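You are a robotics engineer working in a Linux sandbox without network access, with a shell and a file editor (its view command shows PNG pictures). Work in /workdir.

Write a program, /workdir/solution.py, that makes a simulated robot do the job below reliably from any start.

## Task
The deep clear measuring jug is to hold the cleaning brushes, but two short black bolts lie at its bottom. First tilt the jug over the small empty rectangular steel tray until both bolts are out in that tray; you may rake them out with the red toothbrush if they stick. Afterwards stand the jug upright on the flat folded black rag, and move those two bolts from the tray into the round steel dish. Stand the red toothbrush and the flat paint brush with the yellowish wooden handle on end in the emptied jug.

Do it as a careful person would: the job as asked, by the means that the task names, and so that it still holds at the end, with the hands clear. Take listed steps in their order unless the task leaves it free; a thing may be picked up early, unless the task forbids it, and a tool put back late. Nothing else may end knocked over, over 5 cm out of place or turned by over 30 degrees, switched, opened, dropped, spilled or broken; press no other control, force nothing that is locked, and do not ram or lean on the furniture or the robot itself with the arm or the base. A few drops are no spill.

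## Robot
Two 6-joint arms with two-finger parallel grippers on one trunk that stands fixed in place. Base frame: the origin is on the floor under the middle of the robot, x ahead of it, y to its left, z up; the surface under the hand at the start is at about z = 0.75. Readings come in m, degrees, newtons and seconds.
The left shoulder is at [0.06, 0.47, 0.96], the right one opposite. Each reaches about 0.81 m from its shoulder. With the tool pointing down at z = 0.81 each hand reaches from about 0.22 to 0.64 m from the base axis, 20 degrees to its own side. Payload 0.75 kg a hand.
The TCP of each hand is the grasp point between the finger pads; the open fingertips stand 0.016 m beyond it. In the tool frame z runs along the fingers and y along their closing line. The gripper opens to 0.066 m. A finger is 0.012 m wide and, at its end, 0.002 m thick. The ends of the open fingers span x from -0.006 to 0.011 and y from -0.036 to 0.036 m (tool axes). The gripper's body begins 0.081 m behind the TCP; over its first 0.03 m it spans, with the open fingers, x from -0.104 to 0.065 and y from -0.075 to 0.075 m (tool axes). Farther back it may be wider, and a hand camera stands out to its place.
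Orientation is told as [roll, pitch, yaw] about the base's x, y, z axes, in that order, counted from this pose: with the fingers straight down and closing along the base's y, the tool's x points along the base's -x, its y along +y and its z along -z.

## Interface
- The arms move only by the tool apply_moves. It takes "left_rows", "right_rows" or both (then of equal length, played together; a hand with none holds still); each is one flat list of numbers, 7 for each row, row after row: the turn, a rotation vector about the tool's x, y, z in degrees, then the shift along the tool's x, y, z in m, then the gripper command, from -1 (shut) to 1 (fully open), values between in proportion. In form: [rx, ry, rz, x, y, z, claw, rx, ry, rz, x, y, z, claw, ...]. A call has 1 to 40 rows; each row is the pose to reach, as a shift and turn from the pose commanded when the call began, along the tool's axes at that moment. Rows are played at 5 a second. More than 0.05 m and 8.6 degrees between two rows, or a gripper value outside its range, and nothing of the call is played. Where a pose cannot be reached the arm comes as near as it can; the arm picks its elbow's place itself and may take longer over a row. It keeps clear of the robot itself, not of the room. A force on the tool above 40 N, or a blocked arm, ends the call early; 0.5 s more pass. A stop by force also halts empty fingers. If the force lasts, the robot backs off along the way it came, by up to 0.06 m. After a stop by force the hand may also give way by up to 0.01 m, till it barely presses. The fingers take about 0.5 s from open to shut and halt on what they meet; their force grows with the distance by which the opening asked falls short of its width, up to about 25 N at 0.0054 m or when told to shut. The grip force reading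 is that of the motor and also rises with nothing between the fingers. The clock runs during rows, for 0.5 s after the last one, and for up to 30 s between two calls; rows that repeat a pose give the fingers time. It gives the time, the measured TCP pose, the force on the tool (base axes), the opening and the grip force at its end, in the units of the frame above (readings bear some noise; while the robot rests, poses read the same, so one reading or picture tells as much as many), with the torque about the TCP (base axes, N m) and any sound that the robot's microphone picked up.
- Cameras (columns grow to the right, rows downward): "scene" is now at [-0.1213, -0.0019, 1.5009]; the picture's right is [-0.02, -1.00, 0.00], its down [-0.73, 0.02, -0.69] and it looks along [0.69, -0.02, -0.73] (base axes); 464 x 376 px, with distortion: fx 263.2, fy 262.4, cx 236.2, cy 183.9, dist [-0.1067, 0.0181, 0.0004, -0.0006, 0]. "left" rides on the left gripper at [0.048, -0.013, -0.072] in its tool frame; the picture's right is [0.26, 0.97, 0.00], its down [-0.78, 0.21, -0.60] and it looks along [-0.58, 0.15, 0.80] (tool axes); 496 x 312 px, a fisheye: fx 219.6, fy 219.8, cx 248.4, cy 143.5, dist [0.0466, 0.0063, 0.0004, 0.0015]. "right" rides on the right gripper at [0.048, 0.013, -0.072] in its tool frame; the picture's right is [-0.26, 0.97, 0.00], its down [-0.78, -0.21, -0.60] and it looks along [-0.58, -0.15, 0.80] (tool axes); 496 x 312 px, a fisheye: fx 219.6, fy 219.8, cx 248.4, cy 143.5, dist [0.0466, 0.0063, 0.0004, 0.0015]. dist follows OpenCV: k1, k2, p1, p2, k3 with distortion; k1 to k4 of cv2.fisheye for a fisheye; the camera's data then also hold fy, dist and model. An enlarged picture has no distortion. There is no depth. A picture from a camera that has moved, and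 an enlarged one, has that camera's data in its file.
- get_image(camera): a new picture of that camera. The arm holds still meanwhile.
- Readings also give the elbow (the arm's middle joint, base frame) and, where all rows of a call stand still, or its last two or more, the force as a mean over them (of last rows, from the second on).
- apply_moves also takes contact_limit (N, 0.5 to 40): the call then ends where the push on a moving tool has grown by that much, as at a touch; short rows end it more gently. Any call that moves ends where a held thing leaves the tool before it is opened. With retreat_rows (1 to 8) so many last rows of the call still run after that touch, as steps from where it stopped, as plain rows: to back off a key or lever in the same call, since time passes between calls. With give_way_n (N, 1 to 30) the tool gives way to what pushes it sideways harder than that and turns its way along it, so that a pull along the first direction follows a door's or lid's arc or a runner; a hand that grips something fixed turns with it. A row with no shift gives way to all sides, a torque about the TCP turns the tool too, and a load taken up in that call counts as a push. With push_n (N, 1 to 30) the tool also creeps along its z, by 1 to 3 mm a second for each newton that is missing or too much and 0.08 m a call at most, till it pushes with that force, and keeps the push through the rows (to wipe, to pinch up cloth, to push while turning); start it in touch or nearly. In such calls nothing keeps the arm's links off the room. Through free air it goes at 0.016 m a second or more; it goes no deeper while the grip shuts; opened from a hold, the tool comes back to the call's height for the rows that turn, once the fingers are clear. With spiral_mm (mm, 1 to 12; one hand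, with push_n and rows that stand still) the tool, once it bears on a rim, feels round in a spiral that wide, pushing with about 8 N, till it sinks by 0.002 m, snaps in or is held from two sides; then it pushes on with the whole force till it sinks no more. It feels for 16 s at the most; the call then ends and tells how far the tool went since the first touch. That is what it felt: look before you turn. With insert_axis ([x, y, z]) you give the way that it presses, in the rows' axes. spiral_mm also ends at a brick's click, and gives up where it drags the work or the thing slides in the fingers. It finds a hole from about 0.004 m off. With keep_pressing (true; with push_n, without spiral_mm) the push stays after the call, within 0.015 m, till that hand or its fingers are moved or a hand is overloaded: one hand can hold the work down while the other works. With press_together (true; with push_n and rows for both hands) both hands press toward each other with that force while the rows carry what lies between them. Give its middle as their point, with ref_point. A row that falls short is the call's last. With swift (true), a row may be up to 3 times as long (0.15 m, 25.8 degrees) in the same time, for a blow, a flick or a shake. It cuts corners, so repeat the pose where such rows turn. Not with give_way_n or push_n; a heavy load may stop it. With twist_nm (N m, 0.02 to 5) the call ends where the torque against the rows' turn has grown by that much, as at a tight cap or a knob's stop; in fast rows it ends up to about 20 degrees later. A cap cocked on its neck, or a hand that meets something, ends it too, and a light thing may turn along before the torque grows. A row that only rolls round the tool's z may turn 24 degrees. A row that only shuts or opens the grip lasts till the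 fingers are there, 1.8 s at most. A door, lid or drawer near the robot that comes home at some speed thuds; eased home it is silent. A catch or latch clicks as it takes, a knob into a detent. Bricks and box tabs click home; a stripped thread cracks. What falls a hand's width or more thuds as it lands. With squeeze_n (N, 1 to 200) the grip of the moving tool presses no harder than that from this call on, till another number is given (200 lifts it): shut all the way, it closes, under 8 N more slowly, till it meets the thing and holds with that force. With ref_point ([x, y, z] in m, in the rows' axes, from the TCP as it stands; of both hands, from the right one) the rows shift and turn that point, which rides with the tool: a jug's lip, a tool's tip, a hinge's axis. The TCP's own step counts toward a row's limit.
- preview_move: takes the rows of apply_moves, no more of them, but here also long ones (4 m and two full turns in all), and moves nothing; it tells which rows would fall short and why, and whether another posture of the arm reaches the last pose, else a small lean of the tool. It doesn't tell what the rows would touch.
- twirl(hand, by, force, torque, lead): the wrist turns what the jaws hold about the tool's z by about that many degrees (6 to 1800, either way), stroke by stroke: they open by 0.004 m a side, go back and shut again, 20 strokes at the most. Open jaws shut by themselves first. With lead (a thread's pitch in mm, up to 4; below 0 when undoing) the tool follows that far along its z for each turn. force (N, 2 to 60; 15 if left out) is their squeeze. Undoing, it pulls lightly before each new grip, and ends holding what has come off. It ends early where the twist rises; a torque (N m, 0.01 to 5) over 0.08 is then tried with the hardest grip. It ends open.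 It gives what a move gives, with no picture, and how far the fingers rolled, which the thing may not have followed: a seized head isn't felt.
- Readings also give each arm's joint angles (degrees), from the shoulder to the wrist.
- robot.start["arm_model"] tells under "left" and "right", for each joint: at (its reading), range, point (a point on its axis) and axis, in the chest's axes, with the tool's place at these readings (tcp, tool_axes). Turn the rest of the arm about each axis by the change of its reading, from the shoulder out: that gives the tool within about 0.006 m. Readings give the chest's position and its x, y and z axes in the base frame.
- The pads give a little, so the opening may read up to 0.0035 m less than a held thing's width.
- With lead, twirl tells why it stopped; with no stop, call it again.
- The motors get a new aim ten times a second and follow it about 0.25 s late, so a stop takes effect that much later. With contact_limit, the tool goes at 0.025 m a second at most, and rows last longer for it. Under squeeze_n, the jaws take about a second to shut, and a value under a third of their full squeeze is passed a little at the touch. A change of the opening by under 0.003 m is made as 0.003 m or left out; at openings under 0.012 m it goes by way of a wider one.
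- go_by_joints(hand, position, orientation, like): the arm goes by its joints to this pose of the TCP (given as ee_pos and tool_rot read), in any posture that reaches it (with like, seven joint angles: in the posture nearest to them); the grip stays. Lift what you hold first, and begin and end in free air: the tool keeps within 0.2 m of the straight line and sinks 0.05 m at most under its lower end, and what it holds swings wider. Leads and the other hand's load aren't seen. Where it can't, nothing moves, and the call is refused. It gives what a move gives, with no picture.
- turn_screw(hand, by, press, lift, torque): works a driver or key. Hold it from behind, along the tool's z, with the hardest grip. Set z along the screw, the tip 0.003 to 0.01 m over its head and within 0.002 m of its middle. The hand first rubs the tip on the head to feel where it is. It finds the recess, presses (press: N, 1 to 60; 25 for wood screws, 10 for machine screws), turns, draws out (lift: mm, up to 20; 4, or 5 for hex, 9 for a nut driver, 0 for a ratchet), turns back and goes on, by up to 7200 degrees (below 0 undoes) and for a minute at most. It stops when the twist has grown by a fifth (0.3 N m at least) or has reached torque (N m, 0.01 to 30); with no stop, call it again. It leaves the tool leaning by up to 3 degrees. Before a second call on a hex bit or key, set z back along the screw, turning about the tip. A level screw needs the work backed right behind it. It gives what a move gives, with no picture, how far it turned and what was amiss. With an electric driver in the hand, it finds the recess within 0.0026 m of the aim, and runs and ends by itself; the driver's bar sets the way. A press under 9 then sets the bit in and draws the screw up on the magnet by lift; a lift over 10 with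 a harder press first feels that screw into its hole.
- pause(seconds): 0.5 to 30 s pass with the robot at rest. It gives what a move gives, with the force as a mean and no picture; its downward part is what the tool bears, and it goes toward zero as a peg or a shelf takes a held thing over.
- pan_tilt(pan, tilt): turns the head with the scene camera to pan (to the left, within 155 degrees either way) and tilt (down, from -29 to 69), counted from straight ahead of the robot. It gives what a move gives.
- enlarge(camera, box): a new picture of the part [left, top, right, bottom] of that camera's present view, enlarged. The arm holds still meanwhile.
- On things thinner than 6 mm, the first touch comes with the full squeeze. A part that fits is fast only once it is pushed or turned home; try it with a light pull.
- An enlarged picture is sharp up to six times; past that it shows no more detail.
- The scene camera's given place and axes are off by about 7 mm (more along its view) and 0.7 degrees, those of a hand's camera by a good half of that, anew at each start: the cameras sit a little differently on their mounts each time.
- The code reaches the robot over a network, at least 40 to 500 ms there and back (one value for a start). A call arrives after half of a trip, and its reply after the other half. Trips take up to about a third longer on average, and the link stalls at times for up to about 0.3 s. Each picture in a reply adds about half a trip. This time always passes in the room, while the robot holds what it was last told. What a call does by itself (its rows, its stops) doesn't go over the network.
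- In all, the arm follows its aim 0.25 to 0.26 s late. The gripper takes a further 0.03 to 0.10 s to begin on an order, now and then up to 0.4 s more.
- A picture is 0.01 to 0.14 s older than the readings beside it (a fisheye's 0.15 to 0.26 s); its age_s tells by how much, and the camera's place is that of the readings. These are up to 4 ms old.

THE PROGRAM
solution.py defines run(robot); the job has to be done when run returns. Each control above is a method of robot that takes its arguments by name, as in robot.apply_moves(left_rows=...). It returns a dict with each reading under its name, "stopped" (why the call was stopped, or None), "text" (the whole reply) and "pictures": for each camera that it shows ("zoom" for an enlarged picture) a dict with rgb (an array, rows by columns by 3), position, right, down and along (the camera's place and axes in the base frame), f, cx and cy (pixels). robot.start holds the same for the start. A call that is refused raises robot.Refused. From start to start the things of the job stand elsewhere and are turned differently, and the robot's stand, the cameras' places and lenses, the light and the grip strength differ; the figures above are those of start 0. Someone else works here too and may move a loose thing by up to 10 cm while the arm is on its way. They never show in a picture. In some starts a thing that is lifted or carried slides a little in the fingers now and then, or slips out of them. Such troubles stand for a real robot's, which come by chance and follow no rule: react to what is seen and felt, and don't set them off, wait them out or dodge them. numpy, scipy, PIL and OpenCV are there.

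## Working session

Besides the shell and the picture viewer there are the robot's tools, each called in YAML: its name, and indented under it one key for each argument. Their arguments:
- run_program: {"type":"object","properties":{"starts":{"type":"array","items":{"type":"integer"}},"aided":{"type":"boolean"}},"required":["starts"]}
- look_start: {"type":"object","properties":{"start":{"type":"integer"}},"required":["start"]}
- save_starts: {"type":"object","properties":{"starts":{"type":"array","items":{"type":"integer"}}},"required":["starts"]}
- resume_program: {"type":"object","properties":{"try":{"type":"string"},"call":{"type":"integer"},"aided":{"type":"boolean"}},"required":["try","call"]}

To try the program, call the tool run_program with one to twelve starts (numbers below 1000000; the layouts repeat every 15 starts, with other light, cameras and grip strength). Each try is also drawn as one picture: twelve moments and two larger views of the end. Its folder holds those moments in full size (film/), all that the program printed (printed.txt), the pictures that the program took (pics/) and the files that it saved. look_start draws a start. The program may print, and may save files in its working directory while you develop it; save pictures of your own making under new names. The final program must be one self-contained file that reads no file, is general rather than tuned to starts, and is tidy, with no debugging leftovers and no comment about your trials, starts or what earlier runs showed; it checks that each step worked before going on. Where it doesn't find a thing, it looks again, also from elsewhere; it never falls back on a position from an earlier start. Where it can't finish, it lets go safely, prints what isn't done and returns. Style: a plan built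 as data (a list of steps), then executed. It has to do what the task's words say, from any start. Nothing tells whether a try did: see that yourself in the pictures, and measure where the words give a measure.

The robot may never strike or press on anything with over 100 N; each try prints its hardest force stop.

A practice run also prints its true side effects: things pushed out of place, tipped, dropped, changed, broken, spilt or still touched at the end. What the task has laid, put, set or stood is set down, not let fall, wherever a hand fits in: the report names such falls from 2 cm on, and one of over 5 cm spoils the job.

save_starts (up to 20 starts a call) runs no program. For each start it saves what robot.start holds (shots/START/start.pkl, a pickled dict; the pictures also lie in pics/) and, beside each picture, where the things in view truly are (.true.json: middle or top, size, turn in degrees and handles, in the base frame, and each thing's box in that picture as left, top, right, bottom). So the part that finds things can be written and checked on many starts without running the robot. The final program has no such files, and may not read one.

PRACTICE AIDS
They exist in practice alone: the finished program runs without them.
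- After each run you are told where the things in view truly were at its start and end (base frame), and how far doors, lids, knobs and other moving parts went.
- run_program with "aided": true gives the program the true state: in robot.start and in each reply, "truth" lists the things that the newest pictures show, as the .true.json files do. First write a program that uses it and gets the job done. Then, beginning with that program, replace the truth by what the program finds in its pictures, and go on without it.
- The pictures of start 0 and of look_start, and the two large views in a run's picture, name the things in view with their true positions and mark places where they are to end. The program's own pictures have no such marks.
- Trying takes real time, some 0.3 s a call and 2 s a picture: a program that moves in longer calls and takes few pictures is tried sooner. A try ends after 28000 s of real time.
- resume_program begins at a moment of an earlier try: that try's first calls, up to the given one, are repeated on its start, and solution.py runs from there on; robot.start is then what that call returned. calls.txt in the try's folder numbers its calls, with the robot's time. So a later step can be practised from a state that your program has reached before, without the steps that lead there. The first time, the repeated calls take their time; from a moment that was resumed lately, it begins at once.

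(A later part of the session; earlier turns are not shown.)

```bash
cd /workdir && cat dev/dbg.py dev/hook.py dev/truthbolts.py dev/data.py dev/show.py dev/ed.py dev/tr.py; ls runs | tail -40; ls dev
```

```text
# ---- development: tracing of the job
def _truth_in(names):
    T=next((e['truth'] for e in _LOG[::-1] if e['truth']),[])
    return [(t['name'][:7],t['centre'],t.get('yaw'),t.get('tilt')) for t in T if t['name'] in names]
def _P(p): return f"({p.p[0]:.3f},{p.p[1]:.3f},{p.p[2]:.3f} yaw {p.yaw:.0f} tilt {p.tilt:.0f})"
def _wrap(name):
    f=getattr(Job,name)
    def g(self,*a,**k):
        old=_logged.tag; _logged.tag=name+''.join(' '+x for x in a if isinstance(x,str))+''.join(' '+x.name for x in a if isinstance(x,Hold))
        t=_time.process_time(); print(f'> {_logged.tag}')
        h0=self.hold
        try: r=f(self,*a,**k)
        finally: tag,_logged.tag=_logged.tag,old
        if name=='check_hold':
            d=h0.grasp.pose.inverse()@self.hold.grasp.pose
            print('   seat change mm',((d(TIP)-TIP)*1e3).round(1),'deg',turn_vector(d.R).round(1))
        if name in('count_bolts',): print('   bolts',a[0],[_P(b) for b in self.bolts[a[0]]])
        if _time.process_time()-t>8: print(f'< {tag} cpu {_time.process_time()-t:.0f}')
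        return r
    setattr(Job,name,g)
for _n in 'sight peek seek take_stock count_bolts sight_bolt check_hold take bring put fetch let_go recover pour stand_jug move_bolt stand_brush brush_stands'.split(): _wrap(_n)
_search=search
def search(views,name,*a,**k):
    r=_search(views,name,*a,**k); print('   search',name,len(views),[(_P(p),round(s,2)) for p,s in r[:(6 if name=='bolt' else 1)] if name!='bolt' or s>0.3]); return r
_fs=find_standing
def find_standing(v,name,jug):
    p,s=_fs(v,name,jug); print('   standing',name,round(s,2),'foot',((p([BRUSHES[name][1],0,0.0045])-jug.p)*1e3).round(),'lean',round(math.degrees(math.acos(-p.R[2,0]))),'toward',round(bearing(-p.R[:,0]))); return p,s
_refine=refine
def refine(views,model,pose,shift,swing,about=np.zeros(3),first=1000):
    r=_refine(views,model,pose,shift,swing,about,first)
    if first>1000: print('   seat score',round(r[1],2),'was',round(likeness(views,model,pose.p[None],pose.R[None])[0],2),'each',[round(likeness([v],model,r[0].p[None],r[0].R[None])[0],2) for v in views])
    return r
_look=Rig.look
def _look2(self,*a,**k):
    v=_look(self,*a,**k); _LOG[-1]['free']=np.packbits(v.free); 
    if _JOB: j=_JOB[0]; _LOG[-1]['things']={n:(p.p,p.R) for n,p in j.things.items()}; _LOG[-1]['hold']=j.hold and (j.hold.arm.name,j.hold.name,j.hold.grasp.pose.p,j.hold.grasp.pose.R,j.hold.arm.pose.p,j.hold.arm.pose.R)
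    return v
Rig.look=_look2
_JOB=[]
_init=Job.__init__
def _init2(self,robot): _init(self,robot); _JOB[:]=[self]
Job.__init__=_init2
_run=run
def run(robot):
    import traceback
    try: _run(robot)
    except Exception: print(traceback.format_exc()); raise
    finally:
        print('END clock',_JOB[0].rig.reading['clock'],'calls',_logged.n,'pictures',len(_LOG),'cpu',round(_time.process_time())); _save()
        _out.close(); _b.print(*[l for l in open('out.txt').read().split('\n') if l.startswith(('While','Not done','The ','END'))],sep='\n')


# ---- development only
import pickle as _pk, time as _time
_LOG=[]
np.set_printoptions(suppress=True,linewidth=200,precision=3)
_call=Rig.call
def _logged(self,control,**a):
    r=_call(self,control,**a); _logged.n+=1
    if control in('apply_moves','go_by_joints'):
        for h in HANDS:
            if h+'_rows' in a or a.get('hand')==h:
                arm=self.arms[h]; P=arm.pose
                print(f"  #{_logged.n} t={r['clock']} {h[0]} n={len(a.get(h+'_rows',[]))//7} p={P.p.round(4)} z={P.R[:,2].round(2)} q={arm.angles.round()} w={r[h+'_gripper_width']} gf={r[h+'_finger_force']} F={r[h+'_ft_force']}",
                      *[l for l in r['text'].split('\n') if not l.startswith(('left_','right_','chest','head','clock','left joints','right joints'))])
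    if r.get('pictures'):
        cam=a['camera']; pic=next(iter(r['pictures'].values())); e=self.eye(cam)
        _LOG.append(dict(n=_logged.n,cam=cam,pic=pic,eye=(e.p,e.R),truth=r.get('truth'),tag=_logged.tag,
                         read={k:v for k,v in self.reading.items() if k not in('pictures','truth','text')},
                         errors={h:x.errors.copy() for h,x in self.arms.items()},head=self.head_error.copy()))
    return r
_logged.n=0; _logged.tag=''
Rig.call=_logged
_calibrate=calibrate
def calibrate(views,shots,shifts):
    t=_time.process_time(); out=_calibrate(views,shots,shifts)
    print('shifts',shifts,'\nhead',out[0].round(2),'\nright',out[1]['right'].round(2),'\nleft',out[1]['left'].round(2),'\nsupport',out[2],'cpu',round(_time.process_time()-t,1))
    return out
def _save(): _pk.dump(_LOG,open('log.pkl','wb'))
import builtins as _b
_out=None
def print(*a,**k):
    global _out
    if _out is None: _out=open('out.txt','w')
    _b.print(*a,**k,file=_out,flush=True)


def find_bolts(views,grid,z,allowed):
    job=_JOB[0]; T=max(([t for t in e['truth'] if t['name']=='short bolt'] for e in _LOG[-len(views):]),key=len)
    tray=next(t for e in _LOG[::-1] for t in e['truth'] if t['name']=='small steel tray')
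    off=job.things['tray'].p-tray['centre']; out=[]
    for t in T:
        p=np.array(t['centre'])+off
        if grid.xs[0]<p[0]<grid.xs[-1] and grid.ys[0]<p[1]<grid.ys[-1] and abs(t['centre'][2]-0.759-0.01*(_logged.tag.endswith('dish')))<0.008: out.append(lying(p[0],p[1],t['yaw']+180,z))
    return out
import sys,pickle,glob; sys.path.insert(0,'/workdir'); sys.path.insert(0,'/workdir/dev')
from sol import *
from mont import mont
np.set_printoptions(suppress=True,linewidth=200,precision=3)
SURV=['runs/007_start0']+[f'runs/008_start{s}' for s in (2,3,5,6,7,8,10,11,13)]
def log(run): return pickle.load(open(f'/workdir/{run}/log.pkl','rb'))
def survey(run):
    L=log(run); given=View(L[0]['pic']).pose
    head=next((e['head'] for e in L if np.any(e['head'])),np.zeros(6))
    eye=adjusted(given,head)
    return [View(e['pic'],eye) for e in L[1:7]], L[0]['truth']
def view_of(e): return View(e['pic'],Pose(*e['eye']))
def up(im): return np.ascontiguousarray(im[::-1,::-1])
def rect(view,pose,ra,rb,res,grid=0.01,gain=1,A=(1,0,0),B=(0,1,0),lab=2):
    a=np.arange(ra[0],ra[1],res); b=np.arange(rb[1],rb[0],-res)
    P=pose(a[None,:,None]*np.array(A)+b[:,None,None]*np.array(B))
    im=pick_pixels(view.rgb,view.project(P),cv2.INTER_CUBIC)
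    if gain!=1:
        m=np.median(im[im.sum(2)>0]); im=np.clip((im.astype(float)-m)*gain+128,0,255).astype(np.uint8)
    im=np.ascontiguousarray(im)
    if grid:
        for x in np.arange(np.ceil(ra[0]/grid),ra[1]/grid):
            px=int(round((x*grid-ra[0])/res))
            if x%lab==0: cv2.putText(im,str(int(round(x*grid*1000))),(px-8,10),0,0.35,(255,255,0))
            for y in np.arange(np.ceil(rb[0]/grid),rb[1]/grid):
                py=int(round((rb[1]-y*grid)/res)); cv2.circle(im,(px,py),1,(0,255,0) if x and y else (255,0,0),-1)
                if y%lab==0: cv2.putText(im,str(int(round(y*grid*1000))),(0,py+4),0,0.35,(255,255,0))
    return im
def true(T,name):
    return [t for t in T if t['name']==name]
def draw(v,pts,scale=2,c=(255,0,0),im=None,r=1):
    if im is None: im=cv2.resize(v.rgb,None,fx=scale,fy=scale,interpolation=cv2.INTER_CUBIC)
    for u in v.project(pts):
        if np.abs(u).max()<5000: cv2.circle(im,tuple(np.round((u+0.5)*scale-0.5).astype(int)),r,c,-1)
    return im
def boost(v,g=2.5):
    v2=View(dict(v.picture),v.pose); m=np.median(v.rgb); v2.rgb=np.clip((v.rgb.astype(float)-m)*g+128,0,255).astype(np.uint8); return v2
def fake_arms():
    class R: reading=pickle.load(open('/workdir/shots/0/start.pkl','rb'))
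    return {h:Arm(R,h) for h in HANDS}
def view_of(e):
    v=View(e['pic'],Pose(*e['eye']))
    if 'free' in e: v.free=np.unpackbits(e['free'])[:v.free.size].reshape(v.free.shape).copy()
    return v
def find_run(p): return sorted(glob.glob(f'/workdir/runs/{p}*'),key=len)[0][9:]
NAMES={'jug':'measuring jug','tray':'small steel tray','dish':'steel parts dish','rag':'folded dark rag','toothbrush':'old toothbrush','paint brush':'parts brush','bolt':'short bolt'}
def true_pose(t,n):
    c=np.array(t['centre']); y=t['yaw']
    if n=='jug': c=c-0.015*heading(y); y+=180
    if n=='tray': y+=90
    return lying(c[0],c[1],y)
import os
def offset(run):
    """calibrated minus true, as a function of place"""
    f=f'/workdir/{run}/off.pkl'
    if not os.path.exists(f):
        v,T=survey(run); m=mosaic(v); A=[];B=[]
        for n in('tray','dish','rag'):
            t=true_pose(true(T,NAMES[n])[0],n); p,s=search([m],n,Grid.around(t.p,0.025,KINDS[n].step),count=1)[0]; A.append(t.p[:2]); B.append(p.p[:2])
        pickle.dump((np.array(A),np.array(B)),open(f,'wb'))
    A,B=pickle.load(open(f,'rb')); return np.r_[(B-A).mean(0),0]
_S=pickle.load(open('/workdir/shots/0/start.pkl','rb'))
def add_free(e):
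    if 'free' in e: return
    class F(Rig):
        def __init__(s):
            s.reading=dict(_S); s.reading.update(e['read']); s.arms={h:Arm(s,h) for h in HANDS}
            for h in HANDS: s.arms[h].errors=e['errors'][h]
        def picture(s,*a): return e['pic']
        def eye(s,*a): return Pose(*e['eye'])
    e['free']=np.packbits(F().look(e['cam']).free)
# show.py run cols scale [tag-regex] [cam]
from data import *
import re
run=find_run(sys.argv[1]); L=log(run); ims=[]
pat=sys.argv[4] if len(sys.argv)>4 else '.'; cam=sys.argv[5] if len(sys.argv)>5 else None
for e in L:
    if re.search(pat,f"{e['tag']}#{e['n']}#") and e['tag'] and (cam is None or e['cam'] in cam):
        im=e['pic']['rgb'].copy(); cv2.putText(im,f"{e['n']} {e['tag']}",(3,14),0,0.55,(255,255,0),1); ims.append(im)
print(len(ims)); mont(ims,int(sys.argv[2]),'/workdir/v/a.png',float(sys.argv[3]))
def sub(f,a,b,n=1):
    f='/workdir/'+f; s=open(f).read(); assert s.count(a)==n,(f,a,s.count(a)); open(f,'w').write(s.replace(a,b))
def between(f,a,b,new):
    f='/workdir/'+f; s=open(f).read(); i=s.index(a); j=s.index(b,i+1) if b else len(s); open(f,'w').write(s[:i]+new+s[j:])
from data import *
run=find_run(sys.argv[1]); L=log(run); last={}
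for e in L:
    for t in e['truth'] or []:
        if any(k in t['name'] for k in sys.argv[2:]) and 'bolt' not in t['name']:
            cur=(t['centre'],t.get('yaw'),t.get('tilt'))
            if t['name'] not in last or np.abs(np.subtract(cur[0],last[t['name']][0])).max()>0.003: print(e['n'],e['read']['clock'],e['tag'],t['name'][:9],*cur); last[t['name']]=cur
007_start0
008_start10
008_start11
008_start13
008_start2
008_start3
008_start5
008_start6
008_start7
008_start8
009_start0
010_start15
011_start15
012_start0
013_start0
013_start1
013_start15
013_start2
014_start0
014_start1
014_start15
014_start2
015_start0
015_start11
015_start2
015_start6
016_start0
016_start1
016_start2
017_start0
017_start1
017_start2
018_start3
018_start8
019_start0
019_start1
019_start11
019_start2
019_start6
019_start7
ba.py
c1.py
c2.py
c3.py
c4.py
c5.py
core0.py
data.py
dbg.py
e1.py
e10.py
e11.py
e2.py
e3.py
e4.py
e5.py
e6.py
e7.py
e8.py
e9.py
ed.py
ed1.py
ed2.py
ed3.py
ed4.py
ed5.py
hook.py
mkjug.py
o1.txt
o2.txt
over.py
p1.py
p2.py
p3.py
p4.py
reg.py
show.py
sol.py
t1.py
t2.py
t3.py
t4.py
t5.py
tjug.py
tr.py
truthbolts.py
viz.py
```

```bash
cd /workdir && cut -c1-260 runs/019_start0/out.txt | sed -n 1,400p | grep -n "stand_brush" | head; echo; awk '/> stand_brush toothbrush/{f=1} f' runs/019_start0/out.txt | cut -c1-330 | head -90
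```

```text
(no output)
```

```bash
cd /workdir/dev && python3 show.py 019_start7 4 0.8 'peek|count_bolts|sight_bolt'
```

```text
22
```

```bash
cd /workdir && ls runs/019_start0; grep -n "^>" runs/019_start0/out.txt | head -100 | tr '\n' ';' | cut -c1-3000
```

```text
calls.txt
film
film.png
log.pkl
out.txt
pics
printed.txt
solution.py
20:> take_stock;21:> seek tray;23:> seek dish;25:> seek rag;27:> seek jug;29:> seek toothbrush;31:> seek paint brush;34:> fetch jug;35:> take jug;38:> sight jug;45:> check_hold;48:> bring tray;50:> check_hold;53:> sight tray;58:> check_hold;61:> put;62:> bring;64:> check_hold;72:> let_go;74:> count_bolts tray;75:> sight tray;77:> peek;82:> sight rag;84:> sight jug;86:> fetch jug;87:> take jug;90:> sight jug;97:> check_hold;100:> put rag;101:> bring rag;103:> check_hold;106:> sight rag;116:> sight rag;118:> sight jug;121:> count_bolts tray;122:> sight tray;124:> peek;128:> fetch bolt;129:> take bolt;132:> sight_bolt;138:> check_hold;140:> put dish;141:> bring dish;143:> check_hold;145:> sight dish;156:> count_bolts tray;158:> sight tray;160:> peek;164:> count_bolts dish;166:> sight dish;168:> peek;171:> count_bolts tray;173:> sight tray;175:> peek;178:> fetch bolt;179:> take bolt;182:> sight_bolt;189:> check_hold;191:> put dish;192:> bring dish;194:> check_hold;196:> sight dish;206:> count_bolts tray;208:> sight tray;210:> peek;214:> count_bolts dish;216:> sight dish;218:> peek;222:> sight toothbrush;224:> fetch toothbrush;225:> take toothbrush;228:> sight toothbrush;239:> recover;240:> let_go;244:> take_stock;252:> sight toothbrush;254:> fetch toothbrush;255:> take toothbrush;257:> sight toothbrush;268:> check_hold;271:> put jug;272:> bring jug;274:> check_hold;277:> sight jug;286:> sight jug;289:> sight paint brush;291:> fetch paint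 brush;292:> take paint brush;295:> sight paint brush;298:> recover;299:> let_go;301:> take_stock;308:> sight paint brush;310:> fetch paint brush;311:> take paint brush;314:> sight paint brush;321:> check_hold;324:> put;325:> bring;327:> check_hold;
```

View /workdir/v/a.png

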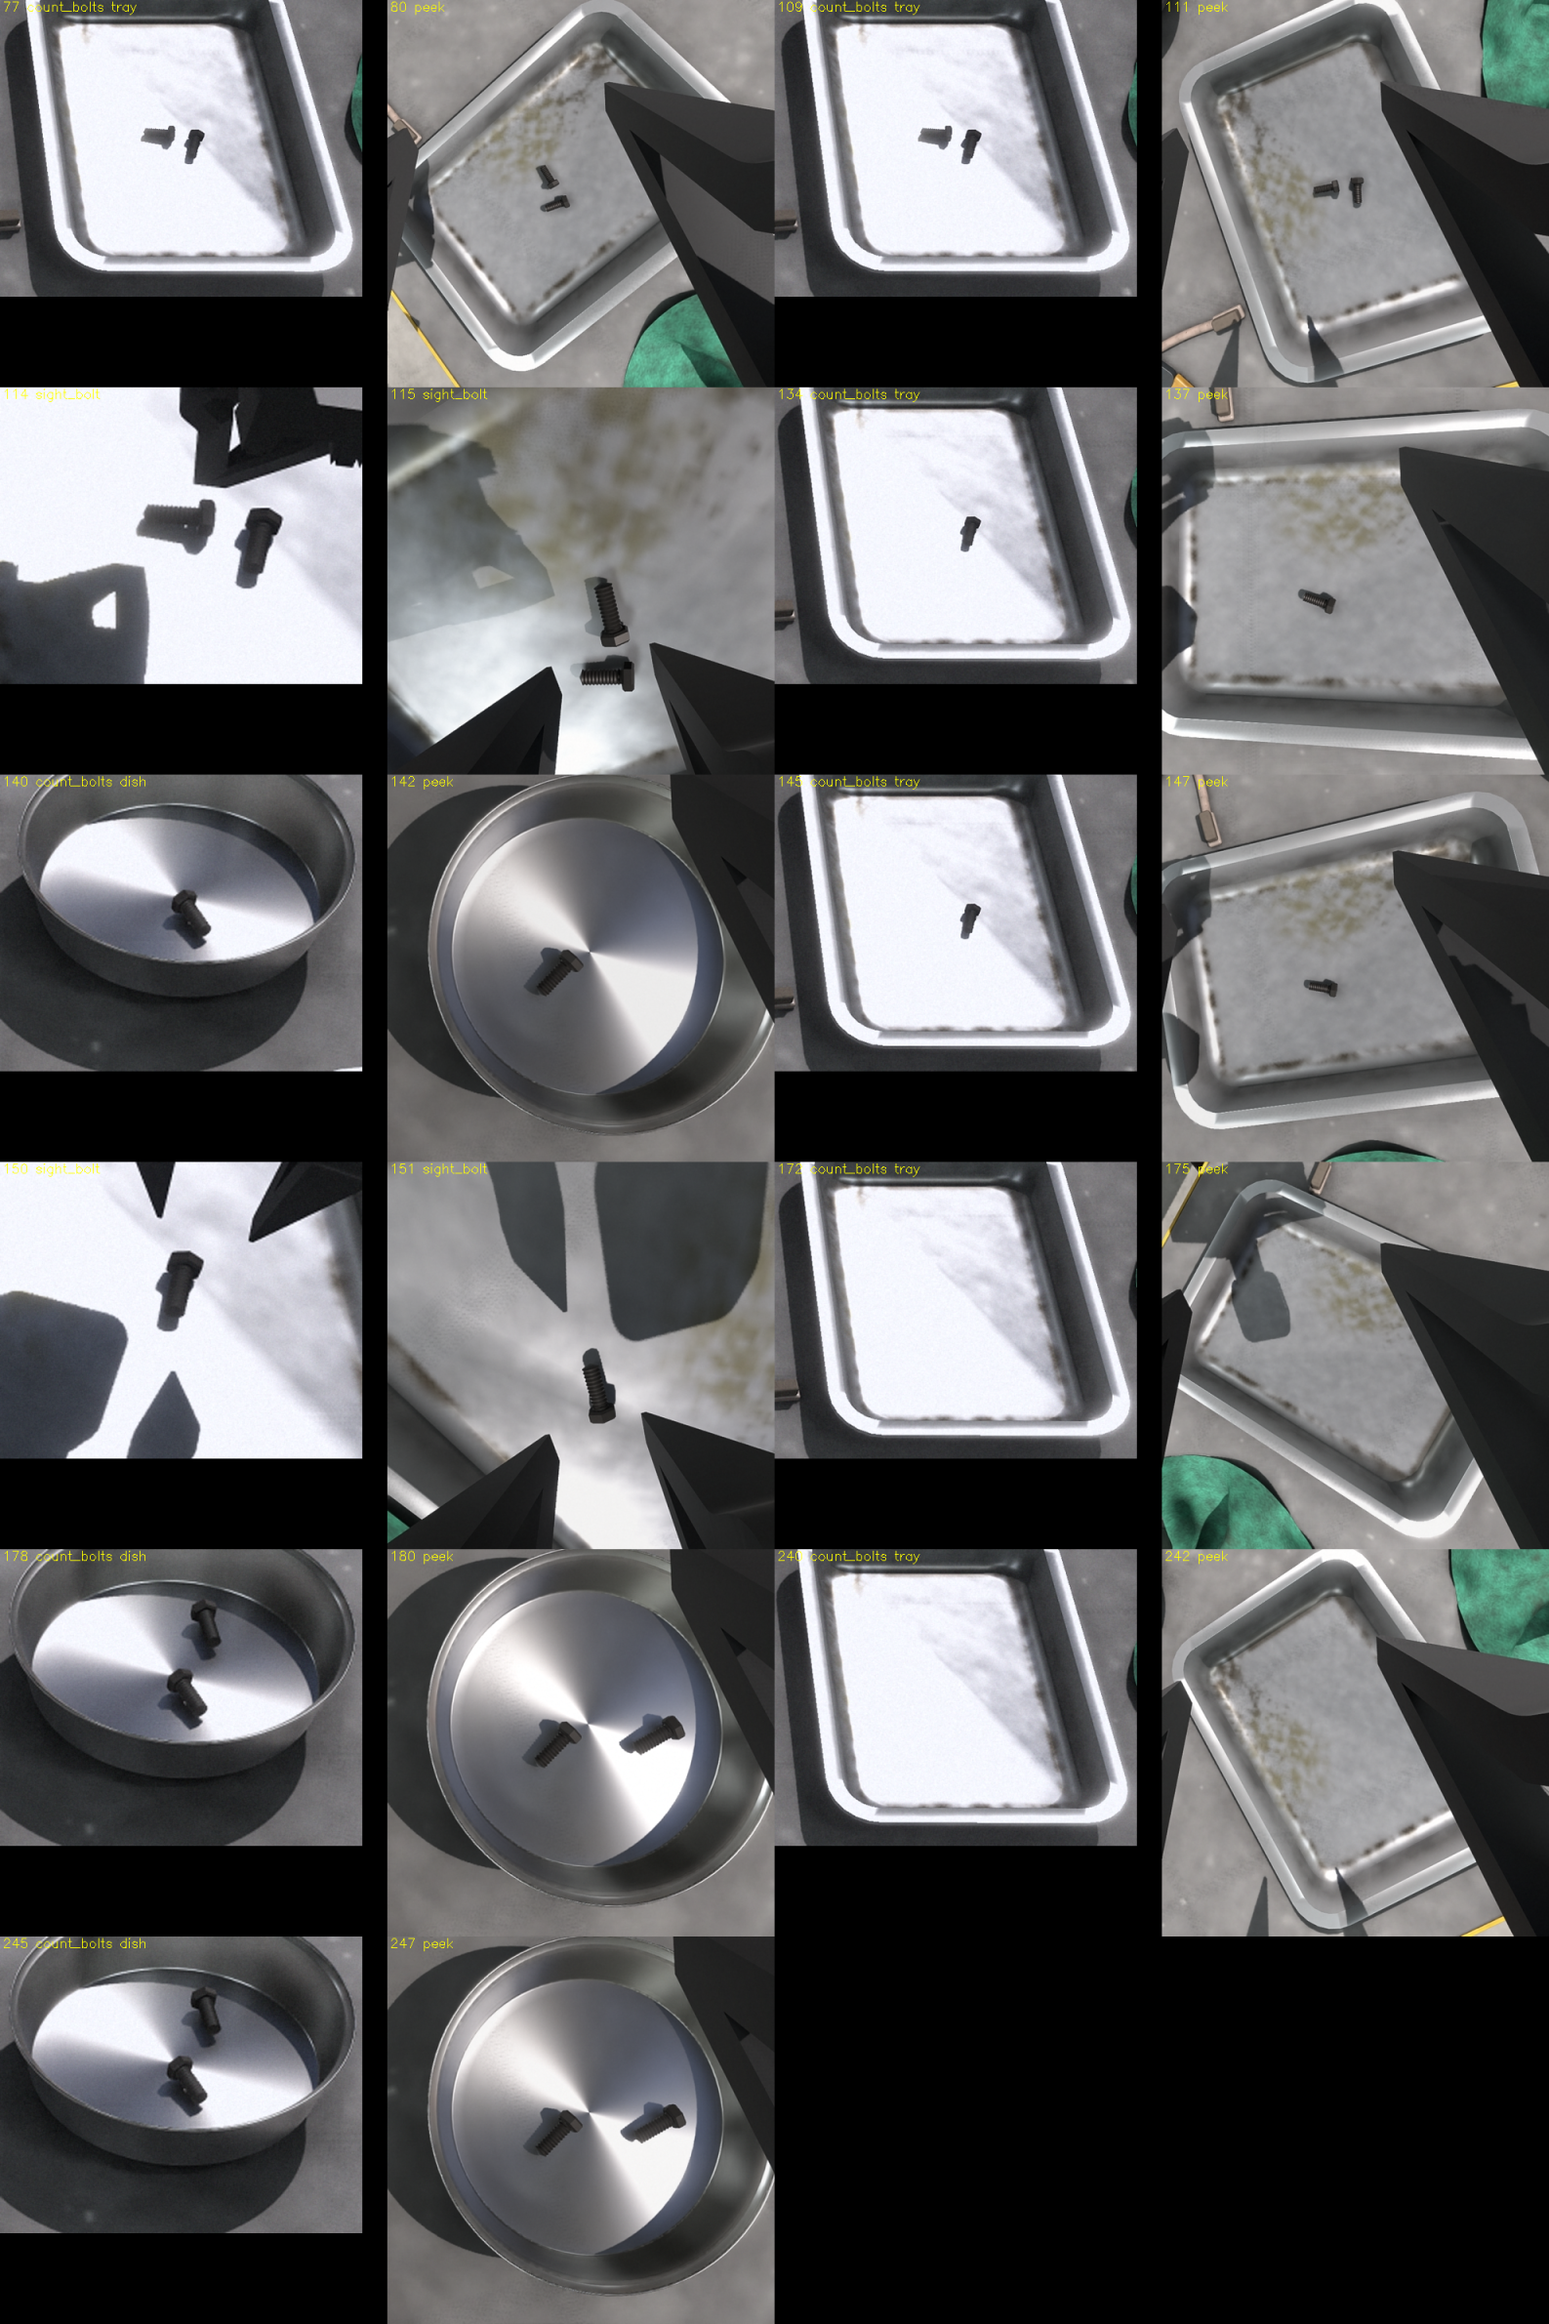

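```bash
cd /workdir && sed -n 222,345p runs/019_start0/out.txt | cut -c1-300
```

```text
> sight toothbrush
   search toothbrush 1 [('(0.331,-0.193,0.750 yaw -87 tilt 0)', np.float64(0.91))]
> fetch toothbrush
> take toothbrush
  #183 t=359.3 l n=3 p=[0.264 0.623 1.099] z=[ 0.01 -0.05 -1.  ] q=[-39. -19. 102.   0.  97.  -4.] w=0.0319 gf=0.1 F=[0.0, 0.9, 1.2]
  #184 t=365.2 l n=26 p=[ 0.328 -0.099  0.803] z=[ 0.03 -0.65 -0.76] q=[ 60.  47.  76.  42.  25. -60.] w=0.0319 gf=0.2 F=[4.4, -5.5, 4.7]
> sight toothbrush
   search toothbrush 2 [('(0.332,-0.194,0.750 yaw -88 tilt 0)', np.float64(0.86))]
  #187 t=367.0 l n=2 p=[ 0.328 -0.099  0.795] z=[ 0.02 -0.64 -0.77] q=[ 59.  48.  75.  41.  26. -60.] w=0.0319 gf=0.0 F=[-11.9, 17.4, 5.7]
  #188 t=368.7 l n=5 p=[ 0.329 -0.116  0.779] z=[ 0.03 -0.64 -0.77] q=[ 60.  53.  70.  39.  26. -57.] w=0.0319 gf=0.0 F=[-10.6, 18.9, 6.0]
  #189 t=370.1 l n=4 p=[ 0.331 -0.127  0.769] z=[ 0.03 -0.65 -0.76] q=[ 61.  56.  66.  39.  26. -57.] w=0.0322 gf=0.0 F=[-11.9, 22.1, 9.1]
  #190 t=371.1 l n=2 p=[ 0.331 -0.127  0.769] z=[ 0.03 -0.65 -0.76] q=[ 61.  56.  66.  39.  26. -56.] w=0.0322 gf=0.5 F=[-9.7, 18.6, 10.8]
  #191 t=372.7 l n=3 p=[ 0.331 -0.129  0.769] z=[ 0.03 -0.65 -0.76] q=[ 61.  56.  65.  38.  26. -55.] w=0.0101 gf=25.1 F=[-5.6, 12.8, 9.5]
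  #192 t=374.6 l n=6 p=[ 0.341 -0.121  0.769] z=[ 0.02 -0.64 -0.76] q=[ 59.  56.  66.  39.  27. -57.] w=0.0101 gf=24.7 F=[7.1, -14.8, -8.5]
  #193 t=375.7 l n=2 p=[ 0.343 -0.119  0.77 ] z=[ 0.02 -0.64 -0.77] q=[ 59.  56.  66.  38.  28. -57.] w=0.0101 gf=24.8 F=[-0.2, -2.0, -9.1]
  #194 t=377.8 l n=7 p=[ 0.345 -0.121  0.816] z=[ 0.03 -0.65 -0.76] q=[ 59.  51.  66.  34.  31. -52.] w=0.0 gf=19.0 F=[-1.1, 2.8, 0.3] stopped in row 6 (left hand): the held thing left the tool; the commanded pose is now the measured one
While trying to stand the toothbrush in the jug: the left arm was stopped: stopped in row 6 (left hand): the held thing left the tool; the commanded pose is now the measured one.
> recover
> let_go
  #195 t=379.7 l n=3 p=[ 0.345 -0.121  0.816] z=[ 0.03 -0.65 -0.76] q=[ 59.  51.  66.  34.  31. -52.] w=0.0319 gf=0.0 F=[-0.8, 3.8, -0.5]
  #196 t=381.9 l n=8 p=[ 0.343 -0.093  0.851] z=[ 0.03 -0.65 -0.76] q=[ 58.  43.  75.  36.  31. -55.] w=0.0319 gf=0.2 F=[11.2, -20.1, -6.9]
  #197 t=387.6 l n=25 p=[0.257 0.631 1.097] z=[ 0.   -0.01 -1.  ] q=[-40. -20. 103.  -2.  96.  -1.] w=0.0319 gf=0.0 F=[-8.2, -7.7, -11.3]
> take_stock
   search tray 1 [('(0.421,-0.378,0.750 yaw -1 tilt 0)', np.float64(0.94))]
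   search dish 1 [('(0.715,-0.245,0.750 yaw 0 tilt 0)', np.float64(0.89))]
   search rag 1 [('(0.393,0.257,0.750 yaw -100 tilt 0)', np.float64(0.87))]
   search jug 1 [('(0.387,0.212,0.750 yaw 118 tilt 0)', np.float64(0.56))]
   search jug 1 [('(0.382,0.211,0.756 yaw 120 tilt 0)', np.float64(0.62))]
   search toothbrush 1 [('(0.346,-0.183,0.750 yaw -87 tilt 0)', np.float64(0.9))]
   search paint brush 1 [('(0.259,-0.210,0.750 yaw -124 tilt 0)', np.float64(0.83))]
> sight toothbrush
   search toothbrush 1 [('(0.345,-0.184,0.750 yaw -87 tilt 0)', np.float64(0.92))]
> fetch toothbrush
> take toothbrush
  #205 t=399.7 l n=26 p=[ 0.339 -0.089  0.806] z=[ 0.04 -0.65 -0.76] q=[ 58.  46.  78.  43.  25. -62.] w=0.0319 gf=0.0 F=[4.5, -5.3, 4.9]
> sight toothbrush
   search toothbrush 2 [('(0.346,-0.184,0.750 yaw -87 tilt 0)', np.float64(0.87))]
  #208 t=401.9 l n=4 p=[ 0.342 -0.089  0.794] z=[ 0.04 -0.64 -0.77] q=[ 58.  48.  77.  43.  26. -62.] w=0.0319 gf=0.0 F=[-10.1, 15.3, 5.4]
  #209 t=403.3 l n=4 p=[ 0.343 -0.09   0.796] z=[ 0.03 -0.64 -0.77] q=[ 58.  48.  76.  42.  26. -61.] w=0.0319 gf=0.1 F=[-7.2, 9.8, -0.5]
  #210 t=405.1 l n=6 p=[ 0.345 -0.107  0.778] z=[ 0.03 -0.64 -0.77] q=[ 58.  53.  70.  41.  27. -60.] w=0.0319 gf=0.0 F=[-12.7, 17.5, 6.0]
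  #211 t=406.6 l n=4 p=[ 0.34  -0.106  0.776] z=[ 0.03 -0.64 -0.76] q=[ 59.  53.  71.  42.  26. -60.] w=0.0319 gf=0.1 F=[12.1, -17.6, -8.8]
  #212 t=407.6 l n=2 p=[ 0.343 -0.105  0.777] z=[ 0.03 -0.64 -0.77] q=[ 58.  53.  71.  41.  26. -60.] w=0.0319 gf=0.0 F=[-4.9, 6.2, -5.8]
  #213 t=409.5 l n=6 p=[ 0.344 -0.117  0.769] z=[ 0.03 -0.64 -0.77] q=[ 59.  56.  66.  39.  27. -57.] w=0.0319 gf=0.2 F=[-12.1, 20.0, 5.9]
  #214 t=410.5 l n=2 p=[ 0.344 -0.118  0.769] z=[ 0.03 -0.65 -0.76] q=[ 59.  56.  67.  41.  26. -59.] w=0.0316 gf=0.0 F=[6.9, -7.3, 8.1]
  #215 t=412.0 l n=3 p=[ 0.343 -0.119  0.769] z=[ 0.03 -0.65 -0.76] q=[ 59.  56.  67.  41.  26. -58.] w=0.0101 gf=25.5 F=[0.1, -2.0, 5.7]
  #216 t=414.3 l n=8 p=[ 0.343 -0.12   0.819] z=[ 0.03 -0.65 -0.76] q=[ 59.  50.  67.  35.  30. -52.] w=0.0101 gf=24.8 F=[10.4, -16.4, -8.6]
> check_hold
   seat score 0.89 was 0.73 each [np.float64(0.88), np.float64(0.21)]
   seat change mm [-0.8  1.9  0.3] deg [ 1.8  2.7 -2.4]
> put jug
> bring jug
  #219 t=420.3 l n=23 p=[0.398 0.232 1.069] z=[ 0.3   0.6  -0.74] q=[ 52.  18.  74. -41. 105. -66.] w=0.0098 gf=25.0 F=[12.9, -18.0, 4.2]
> check_hold
   seat score 0.54 was 0.26 each [np.float64(0.34), np.float64(0.21)]
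   seat change mm [-0.  0. -0.] deg [0. 0. 0.]
> sight jug
   search jug 2 [('(0.382,0.211,0.756 yaw 121 tilt 0)', np.float64(0.55))]
  #224 t=426.4 l n=16 p=[0.398 0.23  0.923] z=[ 0.32  0.6  -0.73] q=[ 53.  26.  92. -41.  84. -49.] w=0.0098 gf=25.2 F=[2.7, -4.4, 6.0]
  #225 t=427.5 l n=2 p=[0.398 0.233 0.919] z=[ 0.32  0.61 -0.73] q=[ 53.  26.  92. -41.  84. -49.] w=0.0098 gf=25.2 F=[2.3, -4.5, 5.5]
  #226 t=428.9 l n=4 p=[0.398 0.232 0.909] z=[ 0.31  0.6  -0.73] q=[ 53.  27.  92. -40.  83. -48.] w=0.0098 gf=25.2 F=[0.3, -1.7, 8.3]
  #227 t=429.9 l n=2 p=[0.398 0.232 0.908] z=[ 0.32  0.6  -0.73] q=[ 53.  27.  93. -41.  83. -48.] w=0.0098 gf=24.9 F=[2.4, -6.0, 9.9]
  #228 t=431.4 l n=3 p=[0.398 0.232 0.904] z=[ 0.32  0.6  -0.73] q=[ 53.  27.  93. -41.  82. -48.] w=0.0319 gf=0.0 F=[2.5, -5.6, 5.7]
  #229 t=433.6 l n=8 p=[0.385 0.206 0.937] z=[ 0.32  0.61 -0.73] q=[ 56.  27.  86. -39.  90. -50.] w=0.0319 gf=0.0 F=[-1.6, 4.1, -8.5]
  #230 t=438.9 l n=23 p=[0.258 0.631 1.097] z=[-0.   -0.01 -1.  ] q=[-40. -19. 103.  -2.  96.  -1.] w=0.0319 gf=0.0 F=[-8.3, -6.7, -11.3]
> sight jug
   search jug 1 [('(0.382,0.210,0.756 yaw 119 tilt 0)', np.float64(0.66))]
   standing toothbrush 0.76 foot [36. 16. -1.] lean 29 toward -133
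> sight paint brush
   search paint brush 1 [('(0.259,-0.211,0.750 yaw -124 tilt 0)', np.float64(0.85))]
> fetch paint brush
> take paint brush
  #234 t=466.3 r n=3 p=[ 0.26  -0.632  1.109] z=[ 0.01 -0.01 -1.  ] q=[-39. -20. 100.   2.  95.  -4.] w=0.0316 gf=0.0 F=[0.3, -1.3, 1.7]
  #235 t=471.6 r n=23 p=[ 0.319 -0.141  0.808] z=[-0.47 -0.45 -0.76] q=[ 50.  54.  62.   6. 101. 170.] w=0.0316 gf=0.1 F=[2.8, 1.9, 4.3]
> sight paint brush
   search paint brush 2 [('(0.319,-0.168,0.750 yaw -124 tilt 0)', np.float64(0.73))]
While trying to stand the paint brush in the jug: the paint brush has moved.
> recover
> let_go
  #238 t=477.9 r n=23 p=[ 0.261 -0.631  1.102] z=[-0.01  0.01 -1.  ] q=[-39. -19. 101.   2.  95.  -4.] w=0.0316 gf=0.1 F=[-7.1, 7.2, -7.1]
> take_stock
   search tray 1 [('(0.421,-0.378,0.750 yaw -1 tilt 0)', np.float64(0.94))]
   search dish 1 [('(0.715,-0.245,0.750 yaw 0 tilt 0)', np.float64(0.9))]
   search rag 1 [('(0.391,0.259,0.750 yaw -102 tilt 0)', np.float64(0.85))]
   search jug 1 [('(0.387,0.212,0.750 yaw 119 tilt 0)', np.float64(0.55))]
   search jug 1 [('(0.382,0.210,0.756 yaw 119 tilt 0)', np.float64(0.61))]
   search paint brush 1 [('(0.326,-0.162,0.750 yaw -124 tilt 0)', np.float64(0.85))]
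> sight paint brush
   search paint brush 1 [('(0.328,-0.162,0.750 yaw -130 tilt 0)', np.float64(0.88))]
> fetch paint brush
> take paint brush
  #246 t=508.8 r n=3 p=[ 0.262 -0.633  1.103] z=[-0.    0.01 -1.  ] q=[-39. -19. 101.   2.  95.  -4.] w=0.0316 gf=0.1 F=[-2.1, 1.3, 0.1]
  #247 t=513.5 r n=20 p=[ 0.361 -0.128  0.816] z=[-0.01  0.01 -1.  ] q=[49. 31. 93.  2. 52. -2.] w=0.0316 gf=0.1 F=[2.9, 2.0, 5.0]
> sight paint brush
   search paint brush 2 [('(0.331,-0.160,0.750 yaw -131 tilt 0)', np.float64(0.76))]
  #250 t=515.7 r n=2 p=[ 0.358 -0.127  0.805] z=[-0. -0. -1.] q=[49. 32. 93.  2. 51.  1.] w=0.0316 gf=0.0 F=[-0.6, -2.0, 3.7]
  #251 t=517.4 r n=5 p=[ 0.36  -0.127  0.782] z=[-0.  0. -1.] q=[49. 35. 94.  2. 47.  0.] w=0.0316 gf=0.1 F=[2.3, 3.8, 5.5]
  #252 t=518.8 r n=4 p=[ 0.359 -0.127  0.766] z=[-0. -0. -1.] q=[49. 37. 94.  2. 46.  0.] w=0.0316 gf=0.2 F=[-5.3, -7.2, 7.6]
  #253 t=520.3 r n=3 p=[ 0.358 -0.125  0.766] z=[ 0. -0. -1.] q=[50. 37. 94.  2. 46.  1.] w=0.0168 gf=24.8 F=[-6.7, -6.3, 8.5]
  #254 t=522.6 r n=8 p=[ 0.361 -0.126  0.82 ] z=[-0.  0. -1.] q=[49. 31. 92.  2. 53.  1.] w=0.0168 gf=24.9 F=[-0.5, 1.2, -9.4]
> check_hold
   seat score 0.76 was 0.48 each [np.float64(0.77), np.float64(0.32)]
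   seat change mm [2.7 2.3 3.6] deg [-5.4 13.   2.4]
> put
> bring
  #257 t=527.2 r n=11 p=[ 0.35  -0.062  0.811] z=[-0.14 -0.2  -0.97] q=[ 55.  49.  61.   2.  80. -22.] w=0.0168 gf=24.4 F=[-3.0, -5.3, 3.7]
> check_hold
   seat score 0.53 was -0.04 each [np.float64(0.53), np.float64(0.19)]
   seat change mm [-6.6  2.3 -4.8] deg [ 3.4 -9.7 -2. ]
  #260 t=530.4 r n=6 p=[ 0.345 -0.053  0.809] z=[-0.05 -0.05 -1.  ] q=[ 56.  43.  73.   2.  65. -24.] w=0.0168 gf=24.5 F=[12.8, 19.8, -4.6]
  #261 t=532.5 r n=7 p=[ 0.344 -0.053  0.78 ] z=[-0.04 -0.05 -1.  ] q=[ 56.  45.  74.   2.  60. -24.] w=0.0168 gf=25.5 F=[2.4, 3.3, 4.8]
  #262 t=533.5 r n=2 p=[ 0.347 -0.055  0.777] z=[-0.04 -0.04 -1.  ] q=[ 56.  45.  75.   2.  60. -24.] w=0.0168 gf=25.2 F=[1.8, 4.6, 4.7]
  #263 t=535.0 r n=4 p=[ 0.345 -0.053  0.767] z=[-0.04 -0.05 -1.  ] q=[ 56.  47.  74.   2.  59. -24.] w=0.0168 gf=24.7 F=[-4.3, -8.6, 5.1]
  #264 t=536.0 r n=2 p=[ 0.345 -0.054  0.766] z=[-0.04 -0.05 -1.  ] q=[ 56.  47.  74.   2.  59. -24.] w=0.0168 gf=25.2 F=[3.1, 6.3, 9.3]
  #265 t=537.0 r n=2 p=[ 0.345 -0.054  0.766] z=[-0.04 -0.05 -1.  ] q=[ 56.  47.  74.   2.  59. -24.] w=0.0168 gf=24.9 F=[8.6, 14.3, 6.3]
  #266 t=538.5 r n=3 p=[ 0.342 -0.053  0.767] z=[-0.05 -0.05 -1.  ] q=[ 56.  47.  74.   2.  59. -24.] w=0.0286 gf=0.2 F=[-1.4, 5.7, 5.5]
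  #267 t=540.7 r n=8 p=[ 0.349 -0.056  0.805] z=[-0.05 -0.06 -1.  ] q=[ 55.  44.  72.   2.  65. -24.] w=0.0297 gf=0.1 F=[-0.6, -2.1, -8.7]
  #268 t=542.1 r n=4 p=[ 0.345 -0.051  0.811] z=[-0.05 -0.05 -1.  ] q=[ 56.  43.  72.   2.  65. -24.] w=0.0297 gf=0.1 F=[12.0, 16.2, -5.8]
> take paint brush
  #269 t=551.2 r n=23 p=[ 0.26  -0.633  1.103] z=[-0.01  0.01 -1.  ] q=[-39. -19. 101.   2.  95.  -4.] w=0.0297 gf=0.0 F=[-6.4, 5.8, -9.7]
  #270 t=557.2 l n=26 p=[ 0.356 -0.015  0.801] z=[-0.11 -0.64 -0.76] q=[ 49.  42.  87.  54.  36. -91.] w=0.0319 gf=0.2 F=[-1.8, 3.0, 5.7]
> sight paint brush
   search paint brush 2 [('(0.336,-0.099,0.750 yaw -97 tilt 0)', np.float64(0.61))]
  #273 t=560.2 l n=5 p=[ 0.348 -0.015  0.795] z=[-0.08 -0.64 -0.76] q=[ 50.  41.  90.  57.  33. -91.] w=0.0319 gf=0.1 F=[12.5, -14.3, -7.2]
  #274 t=562.0 l n=6 p=[ 0.344 -0.028  0.779] z=[-0.07 -0.64 -0.76] q=[ 51.  44.  88.  59.  31. -91.] w=0.0319 gf=0.1 F=[-8.4, 12.9, 5.6]
```

```bash
cd /workdir && sed -n 345,356p runs/019_start0/out.txt | cut -c1-330; echo ......; grep -n "stopped in\|stopped" runs/019_start*/out.txt | grep -v "While" | cut -c1-400; cd dev; python3 tr.py 019_start0 brush tray jug rag
```

```text
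  #274 t=562.0 l n=6 p=[ 0.344 -0.028  0.779] z=[-0.07 -0.64 -0.76] q=[ 51.  44.  88.  59.  31. -91.] w=0.0319 gf=0.1 F=[-8.4, 12.9, 5.6]
  #275 t=563.5 l n=4 p=[ 0.345 -0.039  0.769] z=[-0.07 -0.64 -0.77] q=[ 52.  47.  85.  57.  31. -89.] w=0.0322 gf=0.5 F=[-9.5, 13.5, 7.6]
  #276 t=564.5 l n=2 p=[ 0.345 -0.04   0.769] z=[-0.07 -0.64 -0.76] q=[ 52.  47.  85.  58.  31. -91.] w=0.0325 gf=0.5 F=[-1.9, 6.7, 11.5]
  #277 t=565.4 l n=3 p=[ 0.344 -0.04   0.769] z=[-0.08 -0.65 -0.76] q=[ 52.  47.  85.  59.  31. -91.] w=0.0241 gf=0.0 F=[0.2, 0.8, 0.5] stops so far: 1, the hardest at 40 N stopped in row 1 (left hand): the force on the tool passed its limit at 40 N (the readings are from after the stop); the commanded pose is now the measured o
While trying to stand the paint brush in the jug: the left arm was stopped: stopped in row 1 (left hand): the force on the tool passed its limit at 40 N (the readings are from after the stop); the commanded pose is now the measured one.
> recover
> let_go
  #278 t=571.6 l n=27 p=[0.259 0.63  1.1  ] z=[ 0.01 -0.   -1.  ] q=[-39. -20. 103.  -2.  96.  -1.] w=0.0154 gf=25.2 F=[-8.9, -6.5, -10.5] stops so far: 1, the hardest at 40 N
> take_stock
   search tray 1 [('(0.421,-0.378,0.750 yaw -1 tilt 0)', np.float64(0.94))]
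   search dish 1 [('(0.715,-0.245,0.750 yaw 0 tilt 0)', np.float64(0.89))]
   search rag 1 [('(0.391,0.259,0.750 yaw -102 tilt 0)', np.float64(0.85))]
......
runs/019_start0/out.txt:237:  #194 t=377.8 l n=7 p=[ 0.345 -0.121  0.816] z=[ 0.03 -0.65 -0.76] q=[ 59.  51.  66.  34.  31. -52.] w=0.0 gf=19.0 F=[-1.1, 2.8, 0.3] stopped in row 6 (left hand): the held thing left the tool; the commanded pose is now the measured one
runs/019_start0/out.txt:348:  #277 t=565.4 l n=3 p=[ 0.344 -0.04   0.769] z=[-0.08 -0.65 -0.76] q=[ 52.  47.  85.  59.  31. -91.] w=0.0241 gf=0.0 F=[0.2, 0.8, 0.5] stops so far: 1, the hardest at 40 N stopped in row 1 (left hand): the force on the tool passed its limit at 40 N (the readings are from after the stop); the commanded pose is now the measured one
runs/019_start11/out.txt:334:  #266 t=640.3 r n=29 p=[ 0.309 -0.017  0.821] z=[-0.33  0.38 -0.87] q=[  49.   39.   83.   39.   57. -101.] w=0.0 gf=16.1 F=[-3.6, -4.1, -0.6] stopped in row 1 (right hand): the held thing left the tool; the commanded pose is now the measured one
runs/019_start11/out.txt:360:  #285 t=705.6 r n=8 p=[ 0.316 -0.033  0.818] z=[-0.4   0.33 -0.85] q=[ 47.  41.  80.  39.  63. -91.] w=0.0 gf=16.9 F=[-3.6, -4.4, -1.2] stopped in row 8 (right hand): the held thing left the tool; the commanded pose is now the measured one
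runs/019_start2/out.txt:245:  #202 t=385.9 l n=3 p=[ 0.329 -0.137  0.771] z=[ 0.01 -0.66 -0.75] q=[ 63.  57.  64.  34.  26. -59.] w=0.0098 gf=32.7 F=[-4.4, 7.0, 0.4] stops so far: 1, the hardest at 40 N stopped in row 1 (left hand): the force on the tool passed its limit at 40 N (the readings are from after the stop); the commanded pose is now the measured one
4 7.5  measuring [0.45, -0.115, 0.822] -90.0 0
4 7.5  small ste [0.43, -0.38, 0.766] -90.0 0
4 7.5  folded da [0.397, 0.259, 0.757] -101.0 0
4 7.5  old tooth [0.34, -0.191, 0.757] -90.0 0
4 7.5  parts bru [0.27, -0.205, 0.754] -125.0 1
29 42.5  round red [0.721, 0.194, 0.753] None None
52 113.8 check_hold measuring [0.451, -0.116, 0.865] -90.0 3
55 121.6 check_hold measuring [0.296, -0.427, 0.883] -159.0 2
62 140.0 check_hold measuring [0.301, -0.428, 0.899] -159.0 3
65 147.1 check_hold measuring [0.44, -0.111, 0.869] -120.0 1
73 163.3 sight tray measuring [0.447, -0.112, 0.822] -120.0 0
90 195.0 check_hold measuring [0.446, -0.114, 0.867] -119.0 3
93 200.9 check_hold measuring [0.39, 0.195, 0.868] -57.0 1
105 220.2 sight rag measuring [0.395, 0.203, 0.827] -60.0 0
122 253.9 sight dish crumpled  [0.891, 0.088, 0.759] None None
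160 319.2 sight dish small ste [0.434, -0.374, 0.766] -90.0 0
198 387.6 recover old tooth [0.354, -0.181, 0.757] -89.0 3
217 414.3 check_hold old tooth [0.353, -0.182, 0.807] -88.0 1
220 420.3 check_hold old tooth [0.404, 0.244, 1.0] -126.0 87
231 438.9 sight jug old tooth [0.385, 0.203, 0.83] 63.0 122
236 471.6 sight paint brush parts bru [0.329, -0.161, 0.754] -125.0 1
237 471.6 sight paint brush parts bru [0.336, -0.156, 0.754] -124.0 1
255 522.6 check_hold parts bru [0.338, -0.156, 0.808] -129.0 0
258 527.2 check_hold parts bru [0.347, -0.104, 0.81] -99.0 14
271 557.2 sight paint brush parts bru [0.344, -0.096, 0.754] -98.0 1
279 571.6 recover parts bru [0.29, 0.656, 1.046] 34.0 42
287 591.5 peek parts bru [0.109, 0.513, 0.004] -64.0 179
```

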